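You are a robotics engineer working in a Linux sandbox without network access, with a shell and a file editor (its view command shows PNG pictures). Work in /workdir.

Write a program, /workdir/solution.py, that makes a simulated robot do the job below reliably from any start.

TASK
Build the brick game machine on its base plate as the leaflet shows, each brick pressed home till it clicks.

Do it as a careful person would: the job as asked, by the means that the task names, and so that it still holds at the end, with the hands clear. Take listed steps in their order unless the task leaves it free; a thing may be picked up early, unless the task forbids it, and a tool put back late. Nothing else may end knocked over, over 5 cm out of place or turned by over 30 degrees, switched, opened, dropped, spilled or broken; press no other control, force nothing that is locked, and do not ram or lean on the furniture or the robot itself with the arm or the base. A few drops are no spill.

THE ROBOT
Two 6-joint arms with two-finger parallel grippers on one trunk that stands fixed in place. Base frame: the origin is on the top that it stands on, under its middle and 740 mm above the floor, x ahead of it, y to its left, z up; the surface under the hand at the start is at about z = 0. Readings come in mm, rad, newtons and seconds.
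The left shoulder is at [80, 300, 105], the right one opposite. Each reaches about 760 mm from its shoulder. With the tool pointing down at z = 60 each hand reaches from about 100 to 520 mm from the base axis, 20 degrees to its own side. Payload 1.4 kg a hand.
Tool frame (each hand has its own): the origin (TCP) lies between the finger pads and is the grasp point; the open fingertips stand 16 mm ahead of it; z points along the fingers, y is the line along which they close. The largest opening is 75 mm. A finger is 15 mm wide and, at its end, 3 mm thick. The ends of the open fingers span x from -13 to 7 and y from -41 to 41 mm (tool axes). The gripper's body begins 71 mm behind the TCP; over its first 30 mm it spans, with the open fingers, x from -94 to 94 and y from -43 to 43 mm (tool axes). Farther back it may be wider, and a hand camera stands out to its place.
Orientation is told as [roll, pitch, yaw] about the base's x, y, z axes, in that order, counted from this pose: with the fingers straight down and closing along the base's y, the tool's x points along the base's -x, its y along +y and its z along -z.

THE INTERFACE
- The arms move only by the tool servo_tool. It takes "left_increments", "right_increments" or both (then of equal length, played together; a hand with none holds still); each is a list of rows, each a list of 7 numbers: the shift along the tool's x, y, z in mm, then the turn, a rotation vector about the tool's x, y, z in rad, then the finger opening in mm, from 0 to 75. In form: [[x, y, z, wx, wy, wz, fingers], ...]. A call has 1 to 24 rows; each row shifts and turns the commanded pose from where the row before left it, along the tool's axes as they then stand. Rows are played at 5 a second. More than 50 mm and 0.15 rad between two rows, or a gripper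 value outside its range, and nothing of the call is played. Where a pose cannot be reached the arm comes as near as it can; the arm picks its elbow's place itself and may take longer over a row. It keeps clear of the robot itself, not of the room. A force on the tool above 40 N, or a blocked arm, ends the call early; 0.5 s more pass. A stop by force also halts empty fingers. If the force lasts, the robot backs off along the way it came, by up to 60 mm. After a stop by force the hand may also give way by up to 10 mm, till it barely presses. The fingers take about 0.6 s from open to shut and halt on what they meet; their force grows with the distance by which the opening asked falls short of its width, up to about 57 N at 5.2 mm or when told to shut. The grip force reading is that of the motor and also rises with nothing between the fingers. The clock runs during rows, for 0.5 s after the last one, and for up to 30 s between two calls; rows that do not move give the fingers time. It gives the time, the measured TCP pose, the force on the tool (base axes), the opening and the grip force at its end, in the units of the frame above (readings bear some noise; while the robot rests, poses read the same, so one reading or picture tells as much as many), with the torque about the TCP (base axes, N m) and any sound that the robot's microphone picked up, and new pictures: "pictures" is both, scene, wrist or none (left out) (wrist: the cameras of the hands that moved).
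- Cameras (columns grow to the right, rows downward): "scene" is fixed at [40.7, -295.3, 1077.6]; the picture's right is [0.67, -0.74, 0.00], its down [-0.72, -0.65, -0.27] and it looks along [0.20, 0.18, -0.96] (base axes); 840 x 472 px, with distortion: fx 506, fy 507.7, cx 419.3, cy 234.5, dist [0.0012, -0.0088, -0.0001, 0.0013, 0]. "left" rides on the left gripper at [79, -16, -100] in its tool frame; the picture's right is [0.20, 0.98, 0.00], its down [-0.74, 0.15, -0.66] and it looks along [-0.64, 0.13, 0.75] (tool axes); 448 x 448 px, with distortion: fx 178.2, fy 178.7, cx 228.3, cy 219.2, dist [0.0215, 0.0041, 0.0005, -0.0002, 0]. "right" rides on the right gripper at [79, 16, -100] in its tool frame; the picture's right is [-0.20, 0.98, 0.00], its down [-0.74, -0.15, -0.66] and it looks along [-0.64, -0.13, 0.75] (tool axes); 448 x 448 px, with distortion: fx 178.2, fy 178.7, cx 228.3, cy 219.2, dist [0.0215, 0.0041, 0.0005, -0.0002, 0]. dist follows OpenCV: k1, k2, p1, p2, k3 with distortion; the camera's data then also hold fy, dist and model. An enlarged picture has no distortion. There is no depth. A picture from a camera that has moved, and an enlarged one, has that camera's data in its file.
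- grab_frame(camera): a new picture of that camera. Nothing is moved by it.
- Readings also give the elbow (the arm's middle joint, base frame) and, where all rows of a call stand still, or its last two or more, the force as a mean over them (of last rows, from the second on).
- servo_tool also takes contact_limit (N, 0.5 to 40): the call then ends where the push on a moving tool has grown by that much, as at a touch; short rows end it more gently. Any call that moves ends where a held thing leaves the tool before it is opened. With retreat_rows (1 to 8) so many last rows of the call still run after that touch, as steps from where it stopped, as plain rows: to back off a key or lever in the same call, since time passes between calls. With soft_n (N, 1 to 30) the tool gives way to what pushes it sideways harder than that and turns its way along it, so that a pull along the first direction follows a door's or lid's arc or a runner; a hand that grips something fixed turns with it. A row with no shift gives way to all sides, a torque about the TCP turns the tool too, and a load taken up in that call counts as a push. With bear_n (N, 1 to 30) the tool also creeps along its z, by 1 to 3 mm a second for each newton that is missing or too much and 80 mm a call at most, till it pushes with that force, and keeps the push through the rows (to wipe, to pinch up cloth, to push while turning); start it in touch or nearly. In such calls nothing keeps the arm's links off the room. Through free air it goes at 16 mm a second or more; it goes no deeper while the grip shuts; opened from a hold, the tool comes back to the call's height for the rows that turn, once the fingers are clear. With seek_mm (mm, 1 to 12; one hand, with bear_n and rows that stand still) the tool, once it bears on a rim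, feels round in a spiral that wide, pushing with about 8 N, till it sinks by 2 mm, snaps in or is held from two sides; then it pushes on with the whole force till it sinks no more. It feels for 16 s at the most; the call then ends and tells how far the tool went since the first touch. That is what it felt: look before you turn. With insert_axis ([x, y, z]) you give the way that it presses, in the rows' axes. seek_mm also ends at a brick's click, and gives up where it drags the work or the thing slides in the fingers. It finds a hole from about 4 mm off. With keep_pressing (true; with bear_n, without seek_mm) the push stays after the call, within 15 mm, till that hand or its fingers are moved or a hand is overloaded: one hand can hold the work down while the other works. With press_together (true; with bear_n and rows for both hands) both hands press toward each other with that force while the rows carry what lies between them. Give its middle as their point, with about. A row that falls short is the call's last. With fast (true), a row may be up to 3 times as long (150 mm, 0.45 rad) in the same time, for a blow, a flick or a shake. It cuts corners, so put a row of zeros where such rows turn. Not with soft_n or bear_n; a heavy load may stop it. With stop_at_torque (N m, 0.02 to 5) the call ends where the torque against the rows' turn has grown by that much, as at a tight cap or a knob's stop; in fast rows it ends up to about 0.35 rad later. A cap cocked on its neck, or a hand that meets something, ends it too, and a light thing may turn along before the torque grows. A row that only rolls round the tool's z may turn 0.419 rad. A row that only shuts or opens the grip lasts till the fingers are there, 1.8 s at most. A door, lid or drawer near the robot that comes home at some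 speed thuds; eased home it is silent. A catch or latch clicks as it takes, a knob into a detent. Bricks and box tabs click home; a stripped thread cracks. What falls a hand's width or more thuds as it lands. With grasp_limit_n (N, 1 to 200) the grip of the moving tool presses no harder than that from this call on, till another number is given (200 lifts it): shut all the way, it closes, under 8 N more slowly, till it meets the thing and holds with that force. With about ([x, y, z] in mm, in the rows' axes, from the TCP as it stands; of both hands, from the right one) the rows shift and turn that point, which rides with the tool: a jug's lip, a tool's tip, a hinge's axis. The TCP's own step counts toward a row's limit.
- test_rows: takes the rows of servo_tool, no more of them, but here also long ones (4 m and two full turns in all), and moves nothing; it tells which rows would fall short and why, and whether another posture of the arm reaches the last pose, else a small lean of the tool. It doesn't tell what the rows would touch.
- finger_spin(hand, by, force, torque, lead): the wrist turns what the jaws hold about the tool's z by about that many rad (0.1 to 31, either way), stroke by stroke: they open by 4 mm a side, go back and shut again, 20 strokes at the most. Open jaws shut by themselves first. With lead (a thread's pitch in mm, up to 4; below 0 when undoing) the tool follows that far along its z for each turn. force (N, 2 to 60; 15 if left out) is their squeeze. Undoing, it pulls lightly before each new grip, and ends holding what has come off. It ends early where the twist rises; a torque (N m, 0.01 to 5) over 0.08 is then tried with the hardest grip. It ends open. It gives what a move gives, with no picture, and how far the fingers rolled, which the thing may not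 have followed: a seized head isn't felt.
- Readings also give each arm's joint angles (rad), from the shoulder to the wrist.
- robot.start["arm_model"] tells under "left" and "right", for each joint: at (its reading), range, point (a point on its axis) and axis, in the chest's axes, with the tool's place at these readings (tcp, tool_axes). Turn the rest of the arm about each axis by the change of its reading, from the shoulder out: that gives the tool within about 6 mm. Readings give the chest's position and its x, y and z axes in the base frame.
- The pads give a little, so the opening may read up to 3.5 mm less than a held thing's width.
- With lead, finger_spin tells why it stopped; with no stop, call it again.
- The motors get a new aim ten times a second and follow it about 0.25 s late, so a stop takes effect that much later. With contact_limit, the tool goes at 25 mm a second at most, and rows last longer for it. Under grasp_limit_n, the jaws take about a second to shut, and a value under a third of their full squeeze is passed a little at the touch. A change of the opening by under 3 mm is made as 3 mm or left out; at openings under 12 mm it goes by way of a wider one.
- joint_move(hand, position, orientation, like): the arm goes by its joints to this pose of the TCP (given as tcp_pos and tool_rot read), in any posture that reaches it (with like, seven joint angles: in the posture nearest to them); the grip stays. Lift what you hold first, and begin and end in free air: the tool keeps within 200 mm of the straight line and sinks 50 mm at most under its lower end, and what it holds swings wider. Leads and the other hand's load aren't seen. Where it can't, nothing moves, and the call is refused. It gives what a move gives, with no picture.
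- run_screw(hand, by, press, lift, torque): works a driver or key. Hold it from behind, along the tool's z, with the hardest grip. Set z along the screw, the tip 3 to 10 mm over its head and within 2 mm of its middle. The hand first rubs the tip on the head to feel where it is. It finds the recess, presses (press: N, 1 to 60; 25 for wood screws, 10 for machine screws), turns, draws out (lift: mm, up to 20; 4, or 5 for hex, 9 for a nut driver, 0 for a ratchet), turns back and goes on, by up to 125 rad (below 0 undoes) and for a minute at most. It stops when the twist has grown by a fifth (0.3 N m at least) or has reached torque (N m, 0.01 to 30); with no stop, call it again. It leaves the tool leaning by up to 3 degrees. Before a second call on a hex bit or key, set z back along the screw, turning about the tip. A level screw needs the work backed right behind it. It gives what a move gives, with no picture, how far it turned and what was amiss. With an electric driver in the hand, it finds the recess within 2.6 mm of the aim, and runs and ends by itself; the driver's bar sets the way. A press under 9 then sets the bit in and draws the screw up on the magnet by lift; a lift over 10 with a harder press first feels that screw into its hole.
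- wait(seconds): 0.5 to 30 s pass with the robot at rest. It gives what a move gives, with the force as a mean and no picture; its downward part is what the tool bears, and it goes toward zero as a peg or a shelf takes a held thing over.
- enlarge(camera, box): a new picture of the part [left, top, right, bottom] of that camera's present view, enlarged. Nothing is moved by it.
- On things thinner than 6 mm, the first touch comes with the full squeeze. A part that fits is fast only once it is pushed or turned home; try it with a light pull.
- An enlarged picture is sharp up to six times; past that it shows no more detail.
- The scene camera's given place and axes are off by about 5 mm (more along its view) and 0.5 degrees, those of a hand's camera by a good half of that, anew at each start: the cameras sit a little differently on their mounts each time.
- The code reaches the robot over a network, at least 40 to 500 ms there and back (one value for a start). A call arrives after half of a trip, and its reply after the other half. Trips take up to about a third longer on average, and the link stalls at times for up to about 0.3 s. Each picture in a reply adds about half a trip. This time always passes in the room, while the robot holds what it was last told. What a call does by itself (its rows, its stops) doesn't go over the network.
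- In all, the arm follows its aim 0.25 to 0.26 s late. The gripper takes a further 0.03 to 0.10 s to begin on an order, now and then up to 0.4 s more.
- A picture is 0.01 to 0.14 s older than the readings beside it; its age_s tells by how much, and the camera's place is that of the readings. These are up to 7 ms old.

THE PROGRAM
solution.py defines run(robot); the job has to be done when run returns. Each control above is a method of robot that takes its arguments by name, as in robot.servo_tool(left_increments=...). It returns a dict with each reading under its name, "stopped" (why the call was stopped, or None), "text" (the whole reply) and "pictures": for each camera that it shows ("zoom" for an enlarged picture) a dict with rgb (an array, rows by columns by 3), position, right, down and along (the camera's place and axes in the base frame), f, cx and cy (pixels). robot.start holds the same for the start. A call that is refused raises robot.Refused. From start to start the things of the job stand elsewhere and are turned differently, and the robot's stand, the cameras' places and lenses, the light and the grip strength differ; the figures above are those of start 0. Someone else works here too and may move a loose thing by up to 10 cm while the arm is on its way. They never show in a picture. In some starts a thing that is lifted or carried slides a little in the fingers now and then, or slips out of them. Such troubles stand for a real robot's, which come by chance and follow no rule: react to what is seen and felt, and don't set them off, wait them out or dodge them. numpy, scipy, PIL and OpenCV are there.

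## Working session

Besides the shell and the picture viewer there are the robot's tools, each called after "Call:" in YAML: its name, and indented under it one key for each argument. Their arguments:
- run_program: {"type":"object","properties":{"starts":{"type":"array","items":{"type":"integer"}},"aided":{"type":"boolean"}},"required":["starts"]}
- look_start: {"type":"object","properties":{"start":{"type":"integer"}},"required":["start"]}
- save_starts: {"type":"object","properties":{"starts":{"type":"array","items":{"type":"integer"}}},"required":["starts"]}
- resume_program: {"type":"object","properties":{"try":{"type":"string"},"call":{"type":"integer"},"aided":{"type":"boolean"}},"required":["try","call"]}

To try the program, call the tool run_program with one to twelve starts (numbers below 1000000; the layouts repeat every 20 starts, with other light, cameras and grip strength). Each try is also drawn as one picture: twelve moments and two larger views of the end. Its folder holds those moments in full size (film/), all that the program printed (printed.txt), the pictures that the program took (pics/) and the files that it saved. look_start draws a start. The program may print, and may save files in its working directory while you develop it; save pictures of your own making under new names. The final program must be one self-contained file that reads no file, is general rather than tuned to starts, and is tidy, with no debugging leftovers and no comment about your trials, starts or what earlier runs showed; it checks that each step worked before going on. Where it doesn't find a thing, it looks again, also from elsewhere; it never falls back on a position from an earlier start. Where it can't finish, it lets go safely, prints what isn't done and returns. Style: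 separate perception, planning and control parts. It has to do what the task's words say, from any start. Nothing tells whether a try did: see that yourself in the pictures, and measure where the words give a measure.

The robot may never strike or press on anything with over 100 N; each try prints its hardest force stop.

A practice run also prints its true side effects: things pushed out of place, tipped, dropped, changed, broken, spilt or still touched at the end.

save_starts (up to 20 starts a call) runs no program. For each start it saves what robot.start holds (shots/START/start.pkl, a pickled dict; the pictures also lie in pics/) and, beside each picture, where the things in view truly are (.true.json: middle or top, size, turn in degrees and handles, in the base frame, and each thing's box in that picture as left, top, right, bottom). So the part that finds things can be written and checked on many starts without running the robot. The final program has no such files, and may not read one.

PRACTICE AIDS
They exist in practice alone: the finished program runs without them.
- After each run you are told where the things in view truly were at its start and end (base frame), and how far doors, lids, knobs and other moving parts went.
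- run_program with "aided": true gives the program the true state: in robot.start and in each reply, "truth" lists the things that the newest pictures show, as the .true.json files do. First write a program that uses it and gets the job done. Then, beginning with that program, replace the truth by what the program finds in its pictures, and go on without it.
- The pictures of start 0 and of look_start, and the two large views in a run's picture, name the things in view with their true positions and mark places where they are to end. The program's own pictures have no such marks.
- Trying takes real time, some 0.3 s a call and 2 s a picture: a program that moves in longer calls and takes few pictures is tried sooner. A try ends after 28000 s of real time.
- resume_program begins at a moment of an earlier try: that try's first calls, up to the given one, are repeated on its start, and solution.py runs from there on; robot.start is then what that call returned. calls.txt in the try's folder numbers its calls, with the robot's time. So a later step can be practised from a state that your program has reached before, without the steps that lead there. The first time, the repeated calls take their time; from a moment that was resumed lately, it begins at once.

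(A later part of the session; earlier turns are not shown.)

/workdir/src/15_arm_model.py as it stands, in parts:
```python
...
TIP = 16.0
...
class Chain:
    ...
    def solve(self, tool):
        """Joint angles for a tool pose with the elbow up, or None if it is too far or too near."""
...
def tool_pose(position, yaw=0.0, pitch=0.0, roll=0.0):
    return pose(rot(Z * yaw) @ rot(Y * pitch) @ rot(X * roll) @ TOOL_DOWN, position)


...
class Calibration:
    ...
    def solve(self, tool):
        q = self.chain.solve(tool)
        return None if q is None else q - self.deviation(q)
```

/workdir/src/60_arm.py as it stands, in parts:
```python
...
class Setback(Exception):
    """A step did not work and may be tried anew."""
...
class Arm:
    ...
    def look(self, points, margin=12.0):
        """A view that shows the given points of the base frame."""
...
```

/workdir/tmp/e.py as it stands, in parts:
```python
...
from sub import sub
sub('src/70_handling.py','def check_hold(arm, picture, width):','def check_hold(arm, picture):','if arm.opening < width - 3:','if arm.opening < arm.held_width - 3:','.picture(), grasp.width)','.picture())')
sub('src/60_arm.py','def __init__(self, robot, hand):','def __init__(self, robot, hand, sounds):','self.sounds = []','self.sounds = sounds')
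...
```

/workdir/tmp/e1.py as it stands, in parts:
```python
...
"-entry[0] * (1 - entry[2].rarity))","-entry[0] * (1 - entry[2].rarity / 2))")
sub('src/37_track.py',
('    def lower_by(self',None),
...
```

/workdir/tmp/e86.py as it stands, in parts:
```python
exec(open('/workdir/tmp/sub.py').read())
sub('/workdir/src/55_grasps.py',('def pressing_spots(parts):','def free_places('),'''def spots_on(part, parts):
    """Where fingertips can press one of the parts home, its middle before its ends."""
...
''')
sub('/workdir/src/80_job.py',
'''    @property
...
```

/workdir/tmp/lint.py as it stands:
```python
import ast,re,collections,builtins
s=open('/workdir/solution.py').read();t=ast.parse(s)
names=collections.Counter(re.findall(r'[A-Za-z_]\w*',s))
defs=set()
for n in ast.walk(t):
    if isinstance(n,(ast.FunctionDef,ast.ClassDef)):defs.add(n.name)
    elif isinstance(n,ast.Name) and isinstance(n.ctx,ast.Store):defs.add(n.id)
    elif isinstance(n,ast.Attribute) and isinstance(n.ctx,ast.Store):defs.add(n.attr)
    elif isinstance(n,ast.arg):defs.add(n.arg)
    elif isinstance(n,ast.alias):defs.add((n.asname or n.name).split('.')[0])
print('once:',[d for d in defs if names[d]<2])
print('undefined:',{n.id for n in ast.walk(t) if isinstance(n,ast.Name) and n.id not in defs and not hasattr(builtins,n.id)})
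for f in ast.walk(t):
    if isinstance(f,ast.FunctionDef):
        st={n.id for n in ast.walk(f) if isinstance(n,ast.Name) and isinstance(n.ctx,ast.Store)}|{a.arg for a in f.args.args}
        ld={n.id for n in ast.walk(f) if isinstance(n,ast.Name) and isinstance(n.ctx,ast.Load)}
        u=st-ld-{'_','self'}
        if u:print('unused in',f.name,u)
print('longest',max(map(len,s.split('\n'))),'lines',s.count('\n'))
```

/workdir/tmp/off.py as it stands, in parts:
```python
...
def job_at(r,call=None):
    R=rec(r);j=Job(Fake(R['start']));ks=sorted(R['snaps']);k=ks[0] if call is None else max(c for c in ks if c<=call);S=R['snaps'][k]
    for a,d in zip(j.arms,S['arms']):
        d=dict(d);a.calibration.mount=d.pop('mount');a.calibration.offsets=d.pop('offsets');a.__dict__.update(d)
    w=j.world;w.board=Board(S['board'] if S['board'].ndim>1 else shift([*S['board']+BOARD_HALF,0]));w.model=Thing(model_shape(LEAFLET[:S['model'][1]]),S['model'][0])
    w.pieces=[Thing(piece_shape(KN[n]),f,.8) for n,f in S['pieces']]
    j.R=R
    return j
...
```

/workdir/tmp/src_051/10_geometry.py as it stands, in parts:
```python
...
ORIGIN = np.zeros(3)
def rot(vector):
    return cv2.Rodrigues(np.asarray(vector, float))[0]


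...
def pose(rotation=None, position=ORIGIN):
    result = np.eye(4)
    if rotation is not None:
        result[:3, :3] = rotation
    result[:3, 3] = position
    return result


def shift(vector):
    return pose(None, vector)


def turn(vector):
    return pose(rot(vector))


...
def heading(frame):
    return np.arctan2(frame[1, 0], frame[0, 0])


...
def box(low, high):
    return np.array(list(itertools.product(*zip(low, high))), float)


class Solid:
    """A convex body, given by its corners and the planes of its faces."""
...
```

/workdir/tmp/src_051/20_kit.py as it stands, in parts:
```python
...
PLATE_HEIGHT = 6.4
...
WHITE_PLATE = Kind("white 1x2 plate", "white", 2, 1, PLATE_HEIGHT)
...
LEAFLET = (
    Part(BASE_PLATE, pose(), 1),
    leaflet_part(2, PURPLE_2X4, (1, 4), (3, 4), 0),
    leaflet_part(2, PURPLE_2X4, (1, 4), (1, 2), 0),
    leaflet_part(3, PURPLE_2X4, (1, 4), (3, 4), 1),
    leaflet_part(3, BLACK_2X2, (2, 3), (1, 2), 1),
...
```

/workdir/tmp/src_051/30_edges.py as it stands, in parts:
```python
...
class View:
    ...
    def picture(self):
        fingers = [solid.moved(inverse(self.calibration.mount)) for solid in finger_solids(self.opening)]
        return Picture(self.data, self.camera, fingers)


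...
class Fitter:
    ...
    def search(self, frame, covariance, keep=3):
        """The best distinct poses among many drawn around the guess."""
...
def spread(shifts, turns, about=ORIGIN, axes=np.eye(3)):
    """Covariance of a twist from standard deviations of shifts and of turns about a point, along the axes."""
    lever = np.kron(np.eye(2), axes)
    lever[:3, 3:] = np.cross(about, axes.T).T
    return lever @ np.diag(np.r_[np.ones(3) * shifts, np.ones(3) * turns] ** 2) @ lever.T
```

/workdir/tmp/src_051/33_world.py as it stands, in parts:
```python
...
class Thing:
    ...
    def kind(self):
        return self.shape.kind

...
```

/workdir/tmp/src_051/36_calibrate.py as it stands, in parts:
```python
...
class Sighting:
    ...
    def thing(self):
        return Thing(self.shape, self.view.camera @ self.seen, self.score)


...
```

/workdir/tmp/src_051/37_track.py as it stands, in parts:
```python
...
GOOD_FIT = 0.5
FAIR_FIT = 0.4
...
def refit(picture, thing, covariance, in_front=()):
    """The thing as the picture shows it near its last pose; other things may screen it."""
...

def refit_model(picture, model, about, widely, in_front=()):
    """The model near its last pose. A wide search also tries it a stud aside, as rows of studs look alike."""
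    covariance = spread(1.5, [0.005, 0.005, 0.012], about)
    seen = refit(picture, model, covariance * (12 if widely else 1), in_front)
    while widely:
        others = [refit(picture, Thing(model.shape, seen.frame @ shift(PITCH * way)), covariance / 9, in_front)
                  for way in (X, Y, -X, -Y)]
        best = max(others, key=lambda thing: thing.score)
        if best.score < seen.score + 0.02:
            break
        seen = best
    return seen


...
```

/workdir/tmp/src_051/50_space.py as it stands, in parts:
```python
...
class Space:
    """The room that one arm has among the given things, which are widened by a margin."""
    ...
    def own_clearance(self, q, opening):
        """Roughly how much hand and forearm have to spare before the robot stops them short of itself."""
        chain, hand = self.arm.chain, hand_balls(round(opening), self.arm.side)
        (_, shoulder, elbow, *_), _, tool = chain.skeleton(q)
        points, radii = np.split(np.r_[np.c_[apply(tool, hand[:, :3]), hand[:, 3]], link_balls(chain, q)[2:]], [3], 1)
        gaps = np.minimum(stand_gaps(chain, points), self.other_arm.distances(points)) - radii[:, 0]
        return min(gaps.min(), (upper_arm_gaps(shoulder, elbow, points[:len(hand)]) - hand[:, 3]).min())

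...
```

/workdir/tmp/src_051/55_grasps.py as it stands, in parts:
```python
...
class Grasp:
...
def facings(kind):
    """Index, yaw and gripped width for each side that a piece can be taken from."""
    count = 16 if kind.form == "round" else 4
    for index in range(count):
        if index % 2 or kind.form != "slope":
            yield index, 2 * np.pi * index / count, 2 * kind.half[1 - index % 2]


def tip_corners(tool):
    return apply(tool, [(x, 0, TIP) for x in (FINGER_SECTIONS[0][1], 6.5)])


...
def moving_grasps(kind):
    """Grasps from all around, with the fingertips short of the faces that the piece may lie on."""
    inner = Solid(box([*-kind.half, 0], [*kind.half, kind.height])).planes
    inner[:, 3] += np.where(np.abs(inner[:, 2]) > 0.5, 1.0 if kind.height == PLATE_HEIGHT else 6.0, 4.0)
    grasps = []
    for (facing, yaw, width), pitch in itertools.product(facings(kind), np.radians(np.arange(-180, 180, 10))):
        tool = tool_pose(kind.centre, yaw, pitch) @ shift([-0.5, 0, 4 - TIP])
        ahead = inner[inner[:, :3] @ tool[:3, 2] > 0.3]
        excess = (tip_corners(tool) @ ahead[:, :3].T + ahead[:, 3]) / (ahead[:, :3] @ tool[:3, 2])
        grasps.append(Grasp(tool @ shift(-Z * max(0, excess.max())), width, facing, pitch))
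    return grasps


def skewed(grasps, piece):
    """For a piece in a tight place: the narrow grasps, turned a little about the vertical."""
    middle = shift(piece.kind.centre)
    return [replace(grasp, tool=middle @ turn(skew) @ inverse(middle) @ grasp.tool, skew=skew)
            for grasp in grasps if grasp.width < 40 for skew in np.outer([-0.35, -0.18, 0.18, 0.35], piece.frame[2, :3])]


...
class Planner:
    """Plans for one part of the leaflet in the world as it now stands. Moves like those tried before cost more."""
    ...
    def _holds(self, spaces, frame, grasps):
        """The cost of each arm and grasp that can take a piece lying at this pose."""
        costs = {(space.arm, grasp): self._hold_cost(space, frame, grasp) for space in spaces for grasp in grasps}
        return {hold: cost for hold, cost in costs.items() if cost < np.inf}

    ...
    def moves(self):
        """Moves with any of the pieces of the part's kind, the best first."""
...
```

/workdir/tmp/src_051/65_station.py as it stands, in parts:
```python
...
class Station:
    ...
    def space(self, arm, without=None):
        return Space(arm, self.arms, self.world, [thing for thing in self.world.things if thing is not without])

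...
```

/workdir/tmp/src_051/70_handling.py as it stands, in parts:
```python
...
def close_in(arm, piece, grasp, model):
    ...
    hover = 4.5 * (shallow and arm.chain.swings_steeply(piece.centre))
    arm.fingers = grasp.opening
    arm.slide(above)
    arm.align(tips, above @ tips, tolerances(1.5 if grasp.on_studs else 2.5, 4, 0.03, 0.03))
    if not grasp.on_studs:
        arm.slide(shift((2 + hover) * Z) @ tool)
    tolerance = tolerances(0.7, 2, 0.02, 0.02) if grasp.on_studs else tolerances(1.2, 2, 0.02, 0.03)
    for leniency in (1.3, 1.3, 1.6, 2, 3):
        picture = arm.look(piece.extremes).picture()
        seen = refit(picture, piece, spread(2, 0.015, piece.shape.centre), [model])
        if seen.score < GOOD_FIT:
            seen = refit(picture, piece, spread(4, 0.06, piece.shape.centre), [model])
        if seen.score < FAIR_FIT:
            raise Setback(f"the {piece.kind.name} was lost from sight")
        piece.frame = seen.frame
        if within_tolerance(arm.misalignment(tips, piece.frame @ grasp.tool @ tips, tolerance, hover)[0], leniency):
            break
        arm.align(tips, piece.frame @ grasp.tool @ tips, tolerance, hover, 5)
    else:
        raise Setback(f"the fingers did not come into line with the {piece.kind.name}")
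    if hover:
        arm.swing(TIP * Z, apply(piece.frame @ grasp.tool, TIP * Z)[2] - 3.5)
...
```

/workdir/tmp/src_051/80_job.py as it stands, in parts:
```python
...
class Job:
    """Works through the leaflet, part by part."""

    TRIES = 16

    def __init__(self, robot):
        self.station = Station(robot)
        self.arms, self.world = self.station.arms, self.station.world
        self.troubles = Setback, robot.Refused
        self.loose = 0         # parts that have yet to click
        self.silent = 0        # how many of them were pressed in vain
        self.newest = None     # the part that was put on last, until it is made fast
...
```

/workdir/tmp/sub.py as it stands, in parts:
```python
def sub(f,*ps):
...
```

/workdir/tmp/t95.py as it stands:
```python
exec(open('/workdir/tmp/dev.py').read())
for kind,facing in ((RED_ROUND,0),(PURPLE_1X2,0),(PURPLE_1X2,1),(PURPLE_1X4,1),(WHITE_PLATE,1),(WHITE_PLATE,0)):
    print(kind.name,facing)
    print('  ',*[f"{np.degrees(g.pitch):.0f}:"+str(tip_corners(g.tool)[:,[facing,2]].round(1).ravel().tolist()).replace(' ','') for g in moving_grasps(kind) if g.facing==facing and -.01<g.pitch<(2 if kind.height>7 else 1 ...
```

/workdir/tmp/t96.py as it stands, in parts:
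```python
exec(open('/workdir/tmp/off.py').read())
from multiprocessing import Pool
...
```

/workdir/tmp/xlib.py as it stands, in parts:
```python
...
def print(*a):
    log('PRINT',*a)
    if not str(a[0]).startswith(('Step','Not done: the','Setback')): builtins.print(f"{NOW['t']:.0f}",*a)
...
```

```bash
cd /workdir && cat > tmp/e91.py <<'E'
import sys;sys.path.insert(0,'tmp')
from sub import sub
sub('src/55_grasps.py',('    inner = Solid(box([*-kind.half, 0]','def skewed('),'''    thin, is_round = kind.height == PLATE_HEIGHT, kind.form == "round"
    margins, past_middle = [1.5 if thin or is_round else 4, 0, 1 if thin else 6], 6 if is_round else 4
    grasps = []
    for (facing, yaw, width), pitch in itertools.product(facings(kind), np.radians(np.arange(-180, 180, 10))):
        tool = tool_pose(ORIGIN, 0, pitch) @ shift([-0.5, 0, past_middle - TIP])
        ahead = np.sign(tool[:3, 2]) * (np.abs(tool[:3, 2]) > 0.3)
        excess = (tip_corners(tool) * ahead).max(0) + margins - [kind.half[facing % 2], 0, kind.height / 2]
        tool = shift(kind.centre) @ turn(Z * yaw) @ shift(-ahead * np.maximum(excess, 0)) @ tool
        grasps.append(Grasp(tool, width, facing, pitch))
    return grasps


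''')
sub('src/37_track.py','def refit_model(','''def refit_loose(picture, piece, model):
    """A loose piece near its last pose. The smallest plate hardly shows a slight lean and is then taken to lie level."""
    level = piece.kind is WHITE_PLATE and piece.frame[2, 2] > 0.99
    guess = Thing(piece.shape, pose(rot(Z * heading(piece.frame)), piece.frame[:3, 3])) if level else piece

    def within(reach, angle):
        lean = 0.004 if level else angle
        return refit(picture, guess, spread(reach, [lean, lean, angle], piece.shape.centre), [model])

    seen = within(2, 0.015)
    return seen if seen.score >= GOOD_FIT else max(seen, within(4, 0.06), key=lambda thing: thing.score)


def refit_model(''')
sub('src/70_handling.py',('        picture = arm.look(piece.extremes).picture()\n        seen = refit(picture, piece, spread(2,','        if seen.score < FAIR_FIT:\n            raise Setback(f"the {piece.kind.name} was lost'),'''        seen = refit_loose(arm.look(piece.extremes).picture(), piece, model)
''')
sub('src/80_job.py','TRIES = 16','TRIES = 24')
E
python3 tmp/e91.py && python3 tmp/t95.py; cat > tmp/t98.py <<'E'
exec(open('/workdir/tmp/off.py').read())
from multiprocessing import Pool
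def one(d):
    r=d.split('/')[-2];out=[]
    for l in open(d,errors='ignore'):
        m=re.search(r' c(\d+) v\d+\] PICK #(\d+) (.*) y.* (t\d+) .*(left|right) own (\S+) cost (\S+) facing (\d+) pitch (\S+).*skew (\S+) (.*)',l)
        if not m or m[11]=='None' or int(m[6])>25: continue
        j=job_at(r,int(m[1]));M=list(itertools.islice(Planner(j.arms,j.world,LEAFLET[int(m[2])]).moves(),20))
        own=[j.station.space(x.arm).own_clearance(x.arm.calibration.solve(x.piece.frame@x.grasp.tool),x.grasp.opening) for x in M];x=M[0] if M else None
        print(r[-3:],re.sub(r'\s+',' ',m[3]),m[4],'old',m[5][0],m[6],m[7],m[9],'new',x and f'{x.arm.hand[0]} {own[0]:.0f} {x.cost:.1f} {x.grasp.pitch:.2f} best own {max(own):.0f}',flush=True)
seen={}
for d in sorted(glob.glob('/workdir/runs/04[0168]_start*/dev.txt')): seen[int(d.split('/')[-2][-3:])%20]=d
with Pool(2) as p: p.map(one,list(seen.values()),1)
E
time python3 tmp/t98.py
```

```text
red round brick 0
   0:[6.0,6.0,-6.0,6.0] 10:[4.9,6.0,-7.0,8.1] 20:[5.1,6.0,-6.2,10.1] 30:[4.2,6.0,-6.2,12.0] 40:[3.0,6.0,-6.2,13.7] 50:[1.5,6.0,-6.2,15.2] 60:[-0.2,6.0,-6.2,16.4] 70:[-2.1,6.0,-6.2,17.3] 80:[-4.1,2.6,-6.2,14.5] 90:[-6.0,3.6,-6.0,15.6] 100:[-6.2,4.7,-4.1,16.6] 110:[-6.2,1.9,-2.1,13.2]
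purple 1x2 brick 0
   0:[6.0,6.0,-6.0,6.0] 10:[5.2,6.0,-6.6,8.1] 20:[4.3,6.0,-7.0,10.1] 30:[3.2,6.0,-7.2,12.0] 40:[2.0,6.0,-7.2,13.7] 50:[0.8,6.0,-6.9,15.2] 60:[-0.5,6.0,-6.5,16.4] 70:[-1.7,6.0,-5.8,17.3] 80:[-2.9,3.0,-5.0,14.8] 90:[-4.0,3.6,-4.0,15.6] 100:[-5.0,4.4,-2.9,16.2] 110:[-5.8,1.9,-1.7,13.2]
purple 1x2 brick 1
   0:[6.0,6.0,-6.0,6.0] 10:[5.2,6.0,-6.6,8.1] 20:[7.6,6.0,-3.7,10.1] 30:[6.7,6.0,-3.7,12.0] 40:[5.5,6.0,-3.7,13.7] 50:[4.0,6.0,-3.7,15.2] 60:[2.3,6.0,-3.7,16.4] 70:[0.4,6.0,-3.7,17.3] 80:[-1.6,3.0,-3.7,14.8] 90:[-3.7,3.6,-3.7,15.6] 100:[-3.7,4.4,-1.6,16.2] 110:[-3.7,1.9,0.4,13.2]
purple 1x4 brick 1
   0:[6.0,6.0,-6.0,6.0] 10:[5.2,6.0,-6.6,8.1] 20:[7.6,6.0,-3.7,10.1] 30:[6.7,6.0,-3.7,12.0] 40:[5.5,6.0,-3.7,13.7] 50:[4.0,6.0,-3.7,15.2] 60:[2.3,6.0,-3.7,16.4] 70:[0.4,6.0,-3.7,17.3] 80:[-1.6,3.0,-3.7,14.8] 90:[-3.7,3.6,-3.7,15.6] 100:[-3.7,4.4,-1.6,16.2] 110:[-3.7,1.9,0.4,13.2]
white 1x2 plate 1
   0:[6.0,1.0,-6.0,1.0] 10:[5.2,1.0,-6.6,3.1] 20:[5.1,1.0,-6.2,5.1] 30:[4.2,1.0,-6.2,7.0] 40:[3.0,1.0,-6.2,8.7] 50:[1.5,1.0,-6.2,10.2]
white 1x2 plate 0
   0:[6.0,1.0,-6.0,1.0] 10:[5.2,1.0,-6.6,3.1] 20:[4.3,1.0,-7.0,5.1] 30:[3.2,1.0,-7.2,7.0] 40:[2.0,1.0,-7.2,8.7] 50:[0.8,1.0,-6.9,10.2]
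605 white 1x2 plate [182. 297. 13.] t23 old l 17 26.0 0.52 new l 17 26.0 0.52 best own 24
700 purple 1x2 brick [ 193. -286. 9.] t90 old r 25 25.5 1.75 new r 25 25.6 1.75 best own 55
714 white 1x2 plate [ 146. -290. 9.] t0 old r 18 22.2 0.52 new r 16 23.5 0.52 best own 16
700 red round brick [204. 21. 11.] t92 old l 24 13.6 -1.22 new r 24 14.0 -1.22 best own 41
618 purple 1x2 brick [ 58. -125. 12.] t1 old r 22 16.1 0.35 new r 22 16.1 0.35 best own 25
704 purple 1x2 brick [ 158. -310. 13.] t1 old r 0 23.3 0.17 new r 16 18.1 0.52 best own 20
700 red round brick [204. 28. 11.] t90 old r 25 13.2 0.70 new r 26 13.5 0.70 best own 41
616 purple 1x2 brick [ 165. -270. 17.] t18 old r 20 17.0 0.52 new r 20 17.1 0.52 best own 30
704 purple 1x2 brick [ 162. -312. 15.] t1 old r 15 18.9 0.52 new r 24 17.9 0.52 best own 24
704 purple 1x2 brick [ 123. -438. 15.] t1 old r 21 18.3 0.35 new r 23 17.4 0.35 best own 23
704 purple 1x2 brick [ 161. -310. 14.] t1 old r 14 19.5 0.52 new r 18 17.1 0.52 best own 23
704 purple 1x2 brick [ 162. -309. 13.] t0 old r 13 20.9 0.17 new r 18 17.2 0.52 best own 24
616 red round brick [152. 53. 8.] t90 old l -3 25.8 -1.22 new l -3 28.2 -1.22 best own 92
616 red round brick [152. 51. 9.] t89 old l 0 25.7 -1.22 new l -1 27.2 -1.22 best own 93
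real	2m17.969s
user	3m30.587s
sys	0m0.165s
```

```bash
cd /workdir; sed -n 1,135p src/50_space.py; grep -n "def stand_blocks" -A16 src/33_world.py
```

```text
# =============================================================================
# Planning: free space, routes and viewpoints
# =============================================================================

PARKED = np.array([0, -0.55, 1.55, 1.4, np.pi / 2, 0])
DRAWN_BACK = np.array([-0.25, 1.6, 1.4, np.pi / 2])
HIGHEST_PIECE = 40.0
LEAST_WIDTH = 430.0
LEAST_SLACK = 0.07
HARDEST_PRESS = 34.0
NO_LOAD = np.zeros((0, 3))
SURVEY_BOXES = [(left, 0, left + 216, 216) for left in (0, 116, 232)]


def pressing_aim(chain, q, point, force):
    """The joint aims that make a point of the tool press straight down."""
    return q - chain.jacobian(q, point)[2] * force / JOINT_STIFFNESS


def table_cells(side, near, far):
    """Places in front of the robot that lie between near and far to one side."""
    cells = np.array([(x, side * y, 10.0) for x in range(50, 560, 20) for y in np.arange(near, far, 20)]).reshape(-1, 3)
    feet = (cells[:, 0] < 125) & (np.abs(np.abs(cells[:, 1]) - 300) < 115)
    return cells[~feet & (norm(cells) > 85)]


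@functools.cache
def hand_balls(opening, side):
    """Balls (x, y, z, radius) in the tool frame that cover fingers, gripper, camera and wrist."""
    levels, backs, thicknesses = np.array(FINGER_SECTIONS)[::-1].T
    balls = []
    for z in (16, 13, 9, 4, -2, -9, -18, -29, -42, -52):
        back, thickness = np.interp(z, levels, backs), np.interp(z, levels, thicknesses)
        balls += [(x, way * (opening / 2 + y), z, (TIP - z) / 20)
                  for x in np.linspace(back, 6.5, 3 if z > 0 else 6) for y in (0, thickness) for way in (-1, 1)]
    balls += [(x, y, z, 12) for x in (-86, -58, -30, -2) for y in (-36, -12, 12, 36) for z in (-70, -95)]
    balls += [(-44, 0, z, radius) for z, radius in ((-125, 36), (-166, 46), (-205, 46))]
    balls += [(85, -16 * side, -107, 19), (55, -12 * side, -120, 12), (25, -8 * side, -130, 14)]
    return np.array(balls, float)


def finger_edge_gap(points):
    """How far the nearest of some points of the tool frame lies outside of the fingers' outline, seen from the side."""
    levels, backs, _ = np.array(FINGER_SECTIONS)[::-1].T
    x, _, z = points.T
    return np.max([x - 7.5, np.minimum(np.interp(z, levels, backs), -7.5) - x, z - TIP], 0).min(initial=np.inf)


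def link_balls(chain, q):
    """Balls that cover elbow and forearm; the forearm's tube starts beside the elbow's axis."""
    (_, shoulder, elbow, wrist, *_), axes, _ = chain.skeleton(q)
    corner = wrist - rot(-axes[1] * chain.crook) @ (wrist - elbow) * np.cos(chain.crook)
    return np.c_[[(shoulder + 2 * elbow) / 3, elbow, *np.linspace(corner, wrist, 5)], [42, 55, 48, 38, 38, 38, 50]]


def link_block(start, end, across, radius):
    along = unit(end - start)
    return block(pose(np.c_[np.cross(across, along), across, along], start),
                 [-radius, -radius, 0], [radius, radius, norm(end - start)])


def arm_blocks(chain, q):
    """Upper arm, forearm and hand."""
    points, axes, tool = chain.skeleton(q)
    return [link_block(points[1], points[2], axes[1], 40), link_block(points[2], points[3], axes[1], 40),
            block(tool, [-100, -70, -260], [105, 70, 20])]


def stand_blocks(arms):
    """The camera pole and the arms' feet, amply."""
    blocks = [block(pose(), [-52, -52, 0], [52, 52, 45]), block(pose(), [-150, -40, 0], [35, 40, 900])]
    for arm in arms:
        foot = shift(arm.chain.base * (X + Y))
        blocks += [block(foot, [-38, -102, 0], [38, 102, 10]), block(foot, [-38, -38, 0], [38, 38, 60]),
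                   block(foot, [-52, -52, 60], [56, 52, 140])]
    return blocks


def stand_gaps(chain, points):
    """How far the points lie outside of the margin that the robot keeps from its feet, shoulders and pole."""
    def beyond(*excesses):
        return np.sqrt(sum(np.maximum(excess, 0) ** 2 for excess in excesses))

    x, y, z = points.T
    ahead, aside = np.abs(x - chain.base[0]), np.abs(np.abs(y) - abs(chain.base[1]))
    return np.min([beyond(ahead - 37, aside - 101, z - 10) - 7, beyond(ahead - 5, aside - 77, np.abs(z - 43)) - 35,
                   beyond(np.hypot(x, y) - 40, z - 30) - 17, beyond(x + 0.1 * z, np.abs(y)) - 30,
                   beyond(x, np.abs(y) - 200, z - 90) - 20], 0)


def upper_arm_gaps(shoulder, elbow, points):
    along = np.clip((points - shoulder) @ (elbow - shoulder) / norm(elbow - shoulder) ** 2, 0, 1)
    return norm(points - shoulder - np.outer(along, elbow - shoulder)) - np.interp(along, [0, 0.5], [37, 24])


def room_blocks(world):
    """Table, board, and bounds that keep the hands off the leaflet and the walls."""
    far, board = 2000, world.board
    if board is None:
        blocks = [block(pose(), [-far] * 3, [far, far, HIGHEST_PIECE])]
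        foot, half_width, right, left = shift(480 * X), far, LEAST_WIDTH, LEAST_WIDTH
    else:
        blocks = [block(pose(), [-far] * 3, [far, far, 0]), block(board.frame, [*-BOARD_HALF, -far], [*BOARD_HALF, BOARD_HEIGHT])]
        foot, half_width = board.frame @ shift((BOARD_HALF[0] + 30) * X), 235
        right, left = (max(board.extent(side) + 140, LEAST_WIDTH) for side in (-1, 1))
    leaflet = block(foot @ turn(0.25 * Y), [0, -half_width, 0], [far, half_width, far])
    return blocks + [leaflet, block(foot, [130, -far, 0], [far] * 3),
                     block(pose(), [-far, left, 0], [far] * 3), block(pose(), [-far] * 3, [far, -right, far])]


class Blocks:
    """Boxes, stacked for quick measuring."""

    def __init__(self, blocks):
        frames = np.array([frame for frame, _ in blocks])
        self.axes, self.halves = frames[:, :3, :3], np.array([half for _, half in blocks])[:, None]
        self.middles = frames[:, None, :3, 3] @ self.axes

    def distances(self, points):
        beyond = np.abs(points @ self.axes - self.middles) - self.halves
        outside = np.maximum(beyond, 0)
        deepest = np.maximum(np.maximum(beyond[..., 0], beyond[..., 1]), beyond[..., 2])
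        return (np.sqrt(np.einsum("bni,bni->bn", outside, outside)) + np.minimum(deepest, 0)).min(0)

    def clearance(self, frame, balls):
        return (self.distances(apply(frame, balls[:, :3])) - balls[:, 3]).min()


class Space:
    """The room that one arm has among the given things, which are widened by a margin."""

    def __init__(self, arm, arms, world, things, margin=0.0):
        self.arm = arm
```

```bash
cd /workdir && sed -n 135,175p src/50_space.py; cat > tmp/t99.py <<'E'
exec(open('/workdir/tmp/off.py').read())
j=job_at('048_start714',810);w=j.world;p=[p for p in w.pieces if p.kind is WHITE_PLATE][0]
P=Planner(j.arms,w,LEAFLET[12]);G=moving_grasps(WHITE_PLATE)
for x in (146,138,127,118):
  for yaw in (0,22,45,90):
    p.frame=pose(rot(Z*np.radians(yaw)),[x,-288,4])
    sp=[Space(a,j.arms,w,[t for t in w.things if t is not p],2.) for a in j.arms]
    H=P._holds(sp,p.frame,G+skewed(G,p));out=[]
    for (a,g),c in sorted(H.items(),key=lambda i:i[1])[:3]:
        s=sp[j.arms.index(a)];out.append(f"{a.hand[0]} f{g.facing} p{g.pitch:.2f} sk{g.skew[2]:.2f} own{min(s.own_clearance(a.calibration.solve(shift(h*Z)@p.frame@g.tool),g.opening) for h in (0,42)):.0f} c{c:.0f};")
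    print(x,yaw,len(H),*out)
E
python3 tmp/t99.py
```

```text
        self.arm = arm
        blocks = room_blocks(world) + [each for thing in things for each in thing.blocks]
        blocks = [(frame, half + margin * (1 - np.abs(frame[2, :3]))) for frame, half in blocks]
        self.room = Blocks(blocks)
        self.other_arm = Blocks([each for other in arms if other is not arm for each in arm_blocks(other.chain, PARKED)])

    def posture(self, tool, slack=LEAST_SLACK):
        q = self.arm.calibration.solve(tool)
        return q if self.arm.chain.slack(q) >= slack else None

    def clearance(self, q, opening, load=NO_LOAD):
        return min(self.room_clearance(q, opening, load), self.own_clearance(q, opening))

    def room_clearance(self, q, opening, load=NO_LOAD):
        """The least gap between the surroundings and the arm with the points of its load."""
        balls = np.r_[hand_balls(round(opening), self.arm.side), np.c_[load, np.zeros(len(load))]]
        return min(self.room.clearance(self.arm.calibration.tool(q), balls),
                   self.room.clearance(pose(), link_balls(self.arm.chain, q)))

    def own_clearance(self, q, opening):
        """Roughly how much hand and forearm have to spare before the robot stops them short of itself."""
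        chain, hand = self.arm.chain, hand_balls(round(opening), self.arm.side)
        (_, shoulder, elbow, *_), _, tool = chain.skeleton(q)
        points, radii = np.split(np.r_[np.c_[apply(tool, hand[:, :3]), hand[:, 3]], link_balls(chain, q)[2:]], [3], 1)
        gaps = np.minimum(stand_gaps(chain, points), self.other_arm.distances(points)) - radii[:, 0]
        return min(gaps.min(), (upper_arm_gaps(shoulder, elbow, points[:len(hand)]) - hand[:, 3]).min())

    def route(self, start, goal, opening, load=NO_LOAD):
        """Postures that lead from start to goal, over things or drawn back where need be."""
        def detours(q):
            lifted = [q + lift * np.array([0, -1, 0.3, 0, 0, 0]) for lift in (0.12, 0.3)]
            drawn_back = np.r_[q[0], DRAWN_BACK, q[5]]
            return [[], lifted[:1], lifted[1:], [drawn_back], [lifted[0], drawn_back]]

        def travel(path):
            return np.r_[0, np.cumsum(norm(np.diff(path, axis=0) * [350, 350, 300, 220, 170, 100]))]

        def shortfall(path):
            marks = travel(path)
            for gone in np.arange(8, marks[-1], 16):
                q = np.array([np.interp(gone, marks, column) for column in path.T])
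146 0 15 r f0 p0.52 sk-0.35 own14 c9; r f0 p0.52 sk-0.18 own8 c10; r f0 p0.52 sk0.00 own2 c11;
146 22 8 r f3 p0.52 sk0.35 own17 c8; r f3 p0.52 sk0.18 own9 c9; r f3 p0.35 sk0.35 own9 c10;
146 45 18 r f3 p0.52 sk0.00 own20 c3; r f3 p0.52 sk0.18 own23 c4; r f3 p0.35 sk0.18 own20 c5;
146 90 19 r f3 p0.52 sk-0.35 own14 c9; r f3 p0.52 sk-0.18 own9 c9; r f3 p0.52 sk0.00 own3 c10;
138 0 7 r f0 p0.52 sk-0.35 own8 c11; r f0 p0.52 sk-0.18 own2 c12; r f0 p0.00 sk-0.35 own3 c13;
138 22 4 r f3 p0.52 sk0.35 own10 c10; r f3 p0.52 sk0.18 own2 c12; r f3 p0.35 sk0.35 own3 c13;
138 45 15 r f3 p0.52 sk0.00 own13 c6; r f3 p0.52 sk0.18 own16 c6; r f3 p0.35 sk0.18 own14 c7;
138 90 8 r f3 p0.52 sk-0.35 own9 c11; r f3 p0.52 sk-0.18 own3 c12; r f3 p0.00 sk-0.35 own3 c13;
127 0 5 r f0 p0.52 sk-0.35 own1 c14; r f0 p0.17 sk-0.35 own-2 c15; r f0 p0.52 sk-0.18 own-5 c15;
127 22 1 r f3 p0.52 sk0.35 own-0 c14;
127 45 9 r f3 p0.52 sk0.00 own3 c10; r f3 p0.35 sk0.18 own5 c11; r f3 p0.52 sk0.18 own5 c11;
127 90 5 r f3 p0.52 sk-0.35 own1 c14; r f3 p0.52 sk-0.18 own-4 c15; r f3 p0.17 sk-0.35 own-2 c15;
118 0 2 r f0 p0.17 sk-0.35 own-3 c15; r f0 p0.52 sk-0.35 own-4 c16;
118 22 0
118 45 5 r f3 p0.35 sk0.18 own-3 c14; r f3 p0.52 sk0.18 own-4 c15; r f3 p0.52 sk0.35 own-1 c15;
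118 90 2 r f3 p0.17 sk-0.35 own-3 c15; r f3 p0.52 sk-0.35 own-4 c16;
```

```bash
cd /workdir && ls && ls src && cat src/[0-8]*.py > solution.py && python3 tmp/lint.py; wc -l solution.py
```

```text
dev.txt
mk.sh
pics
runs
shots
solution.py
src
start0
tmp
00_head.py
10_geometry.py
15_arm_model.py
20_kit.py
30_edges.py
33_world.py
35_find.py
36_calibrate.py
37_track.py
50_space.py
55_grasps.py
60_arm.py
65_station.py
70_handling.py
75_seating.py
80_job.py
once: []
undefined: {'trouble'}
longest 131 lines 2751
2751 solution.py
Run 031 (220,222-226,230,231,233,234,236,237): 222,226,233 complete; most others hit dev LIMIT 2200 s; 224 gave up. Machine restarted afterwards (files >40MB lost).
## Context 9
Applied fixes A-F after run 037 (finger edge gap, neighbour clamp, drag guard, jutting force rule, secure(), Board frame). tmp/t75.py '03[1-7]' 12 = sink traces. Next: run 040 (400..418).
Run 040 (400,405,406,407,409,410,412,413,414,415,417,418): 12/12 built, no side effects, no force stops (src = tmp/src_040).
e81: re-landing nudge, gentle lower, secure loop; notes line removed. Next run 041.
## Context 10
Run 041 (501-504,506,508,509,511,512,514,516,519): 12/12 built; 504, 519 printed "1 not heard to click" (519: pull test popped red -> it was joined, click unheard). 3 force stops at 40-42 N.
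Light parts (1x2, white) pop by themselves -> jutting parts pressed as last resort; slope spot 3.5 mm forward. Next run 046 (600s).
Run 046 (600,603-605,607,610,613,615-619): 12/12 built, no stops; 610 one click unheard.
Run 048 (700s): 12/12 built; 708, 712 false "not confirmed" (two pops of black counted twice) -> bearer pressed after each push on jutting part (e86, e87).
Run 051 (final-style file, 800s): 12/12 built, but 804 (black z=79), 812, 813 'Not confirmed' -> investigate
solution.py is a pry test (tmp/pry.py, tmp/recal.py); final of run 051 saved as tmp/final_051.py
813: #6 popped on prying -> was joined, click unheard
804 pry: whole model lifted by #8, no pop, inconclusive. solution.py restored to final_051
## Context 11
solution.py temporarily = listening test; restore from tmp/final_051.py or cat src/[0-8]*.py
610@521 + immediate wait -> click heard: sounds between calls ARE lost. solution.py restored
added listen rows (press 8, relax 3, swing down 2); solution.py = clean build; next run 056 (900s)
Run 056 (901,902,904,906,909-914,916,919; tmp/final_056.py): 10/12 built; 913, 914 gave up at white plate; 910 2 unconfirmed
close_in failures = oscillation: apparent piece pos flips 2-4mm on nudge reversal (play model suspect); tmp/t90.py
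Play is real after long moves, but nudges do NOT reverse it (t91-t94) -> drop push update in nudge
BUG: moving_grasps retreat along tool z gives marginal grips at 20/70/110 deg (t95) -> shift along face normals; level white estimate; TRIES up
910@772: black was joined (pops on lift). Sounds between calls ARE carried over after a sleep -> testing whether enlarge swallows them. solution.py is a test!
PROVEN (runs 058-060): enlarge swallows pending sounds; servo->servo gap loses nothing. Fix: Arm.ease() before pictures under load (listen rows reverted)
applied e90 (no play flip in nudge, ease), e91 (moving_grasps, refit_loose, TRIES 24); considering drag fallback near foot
```

```bash
cd /workdir && cp solution.py tmp/final_061.py && ls runs | tail -5
```

```text
056_start919
057_start910
058_start910
059_start910
060_start910
```

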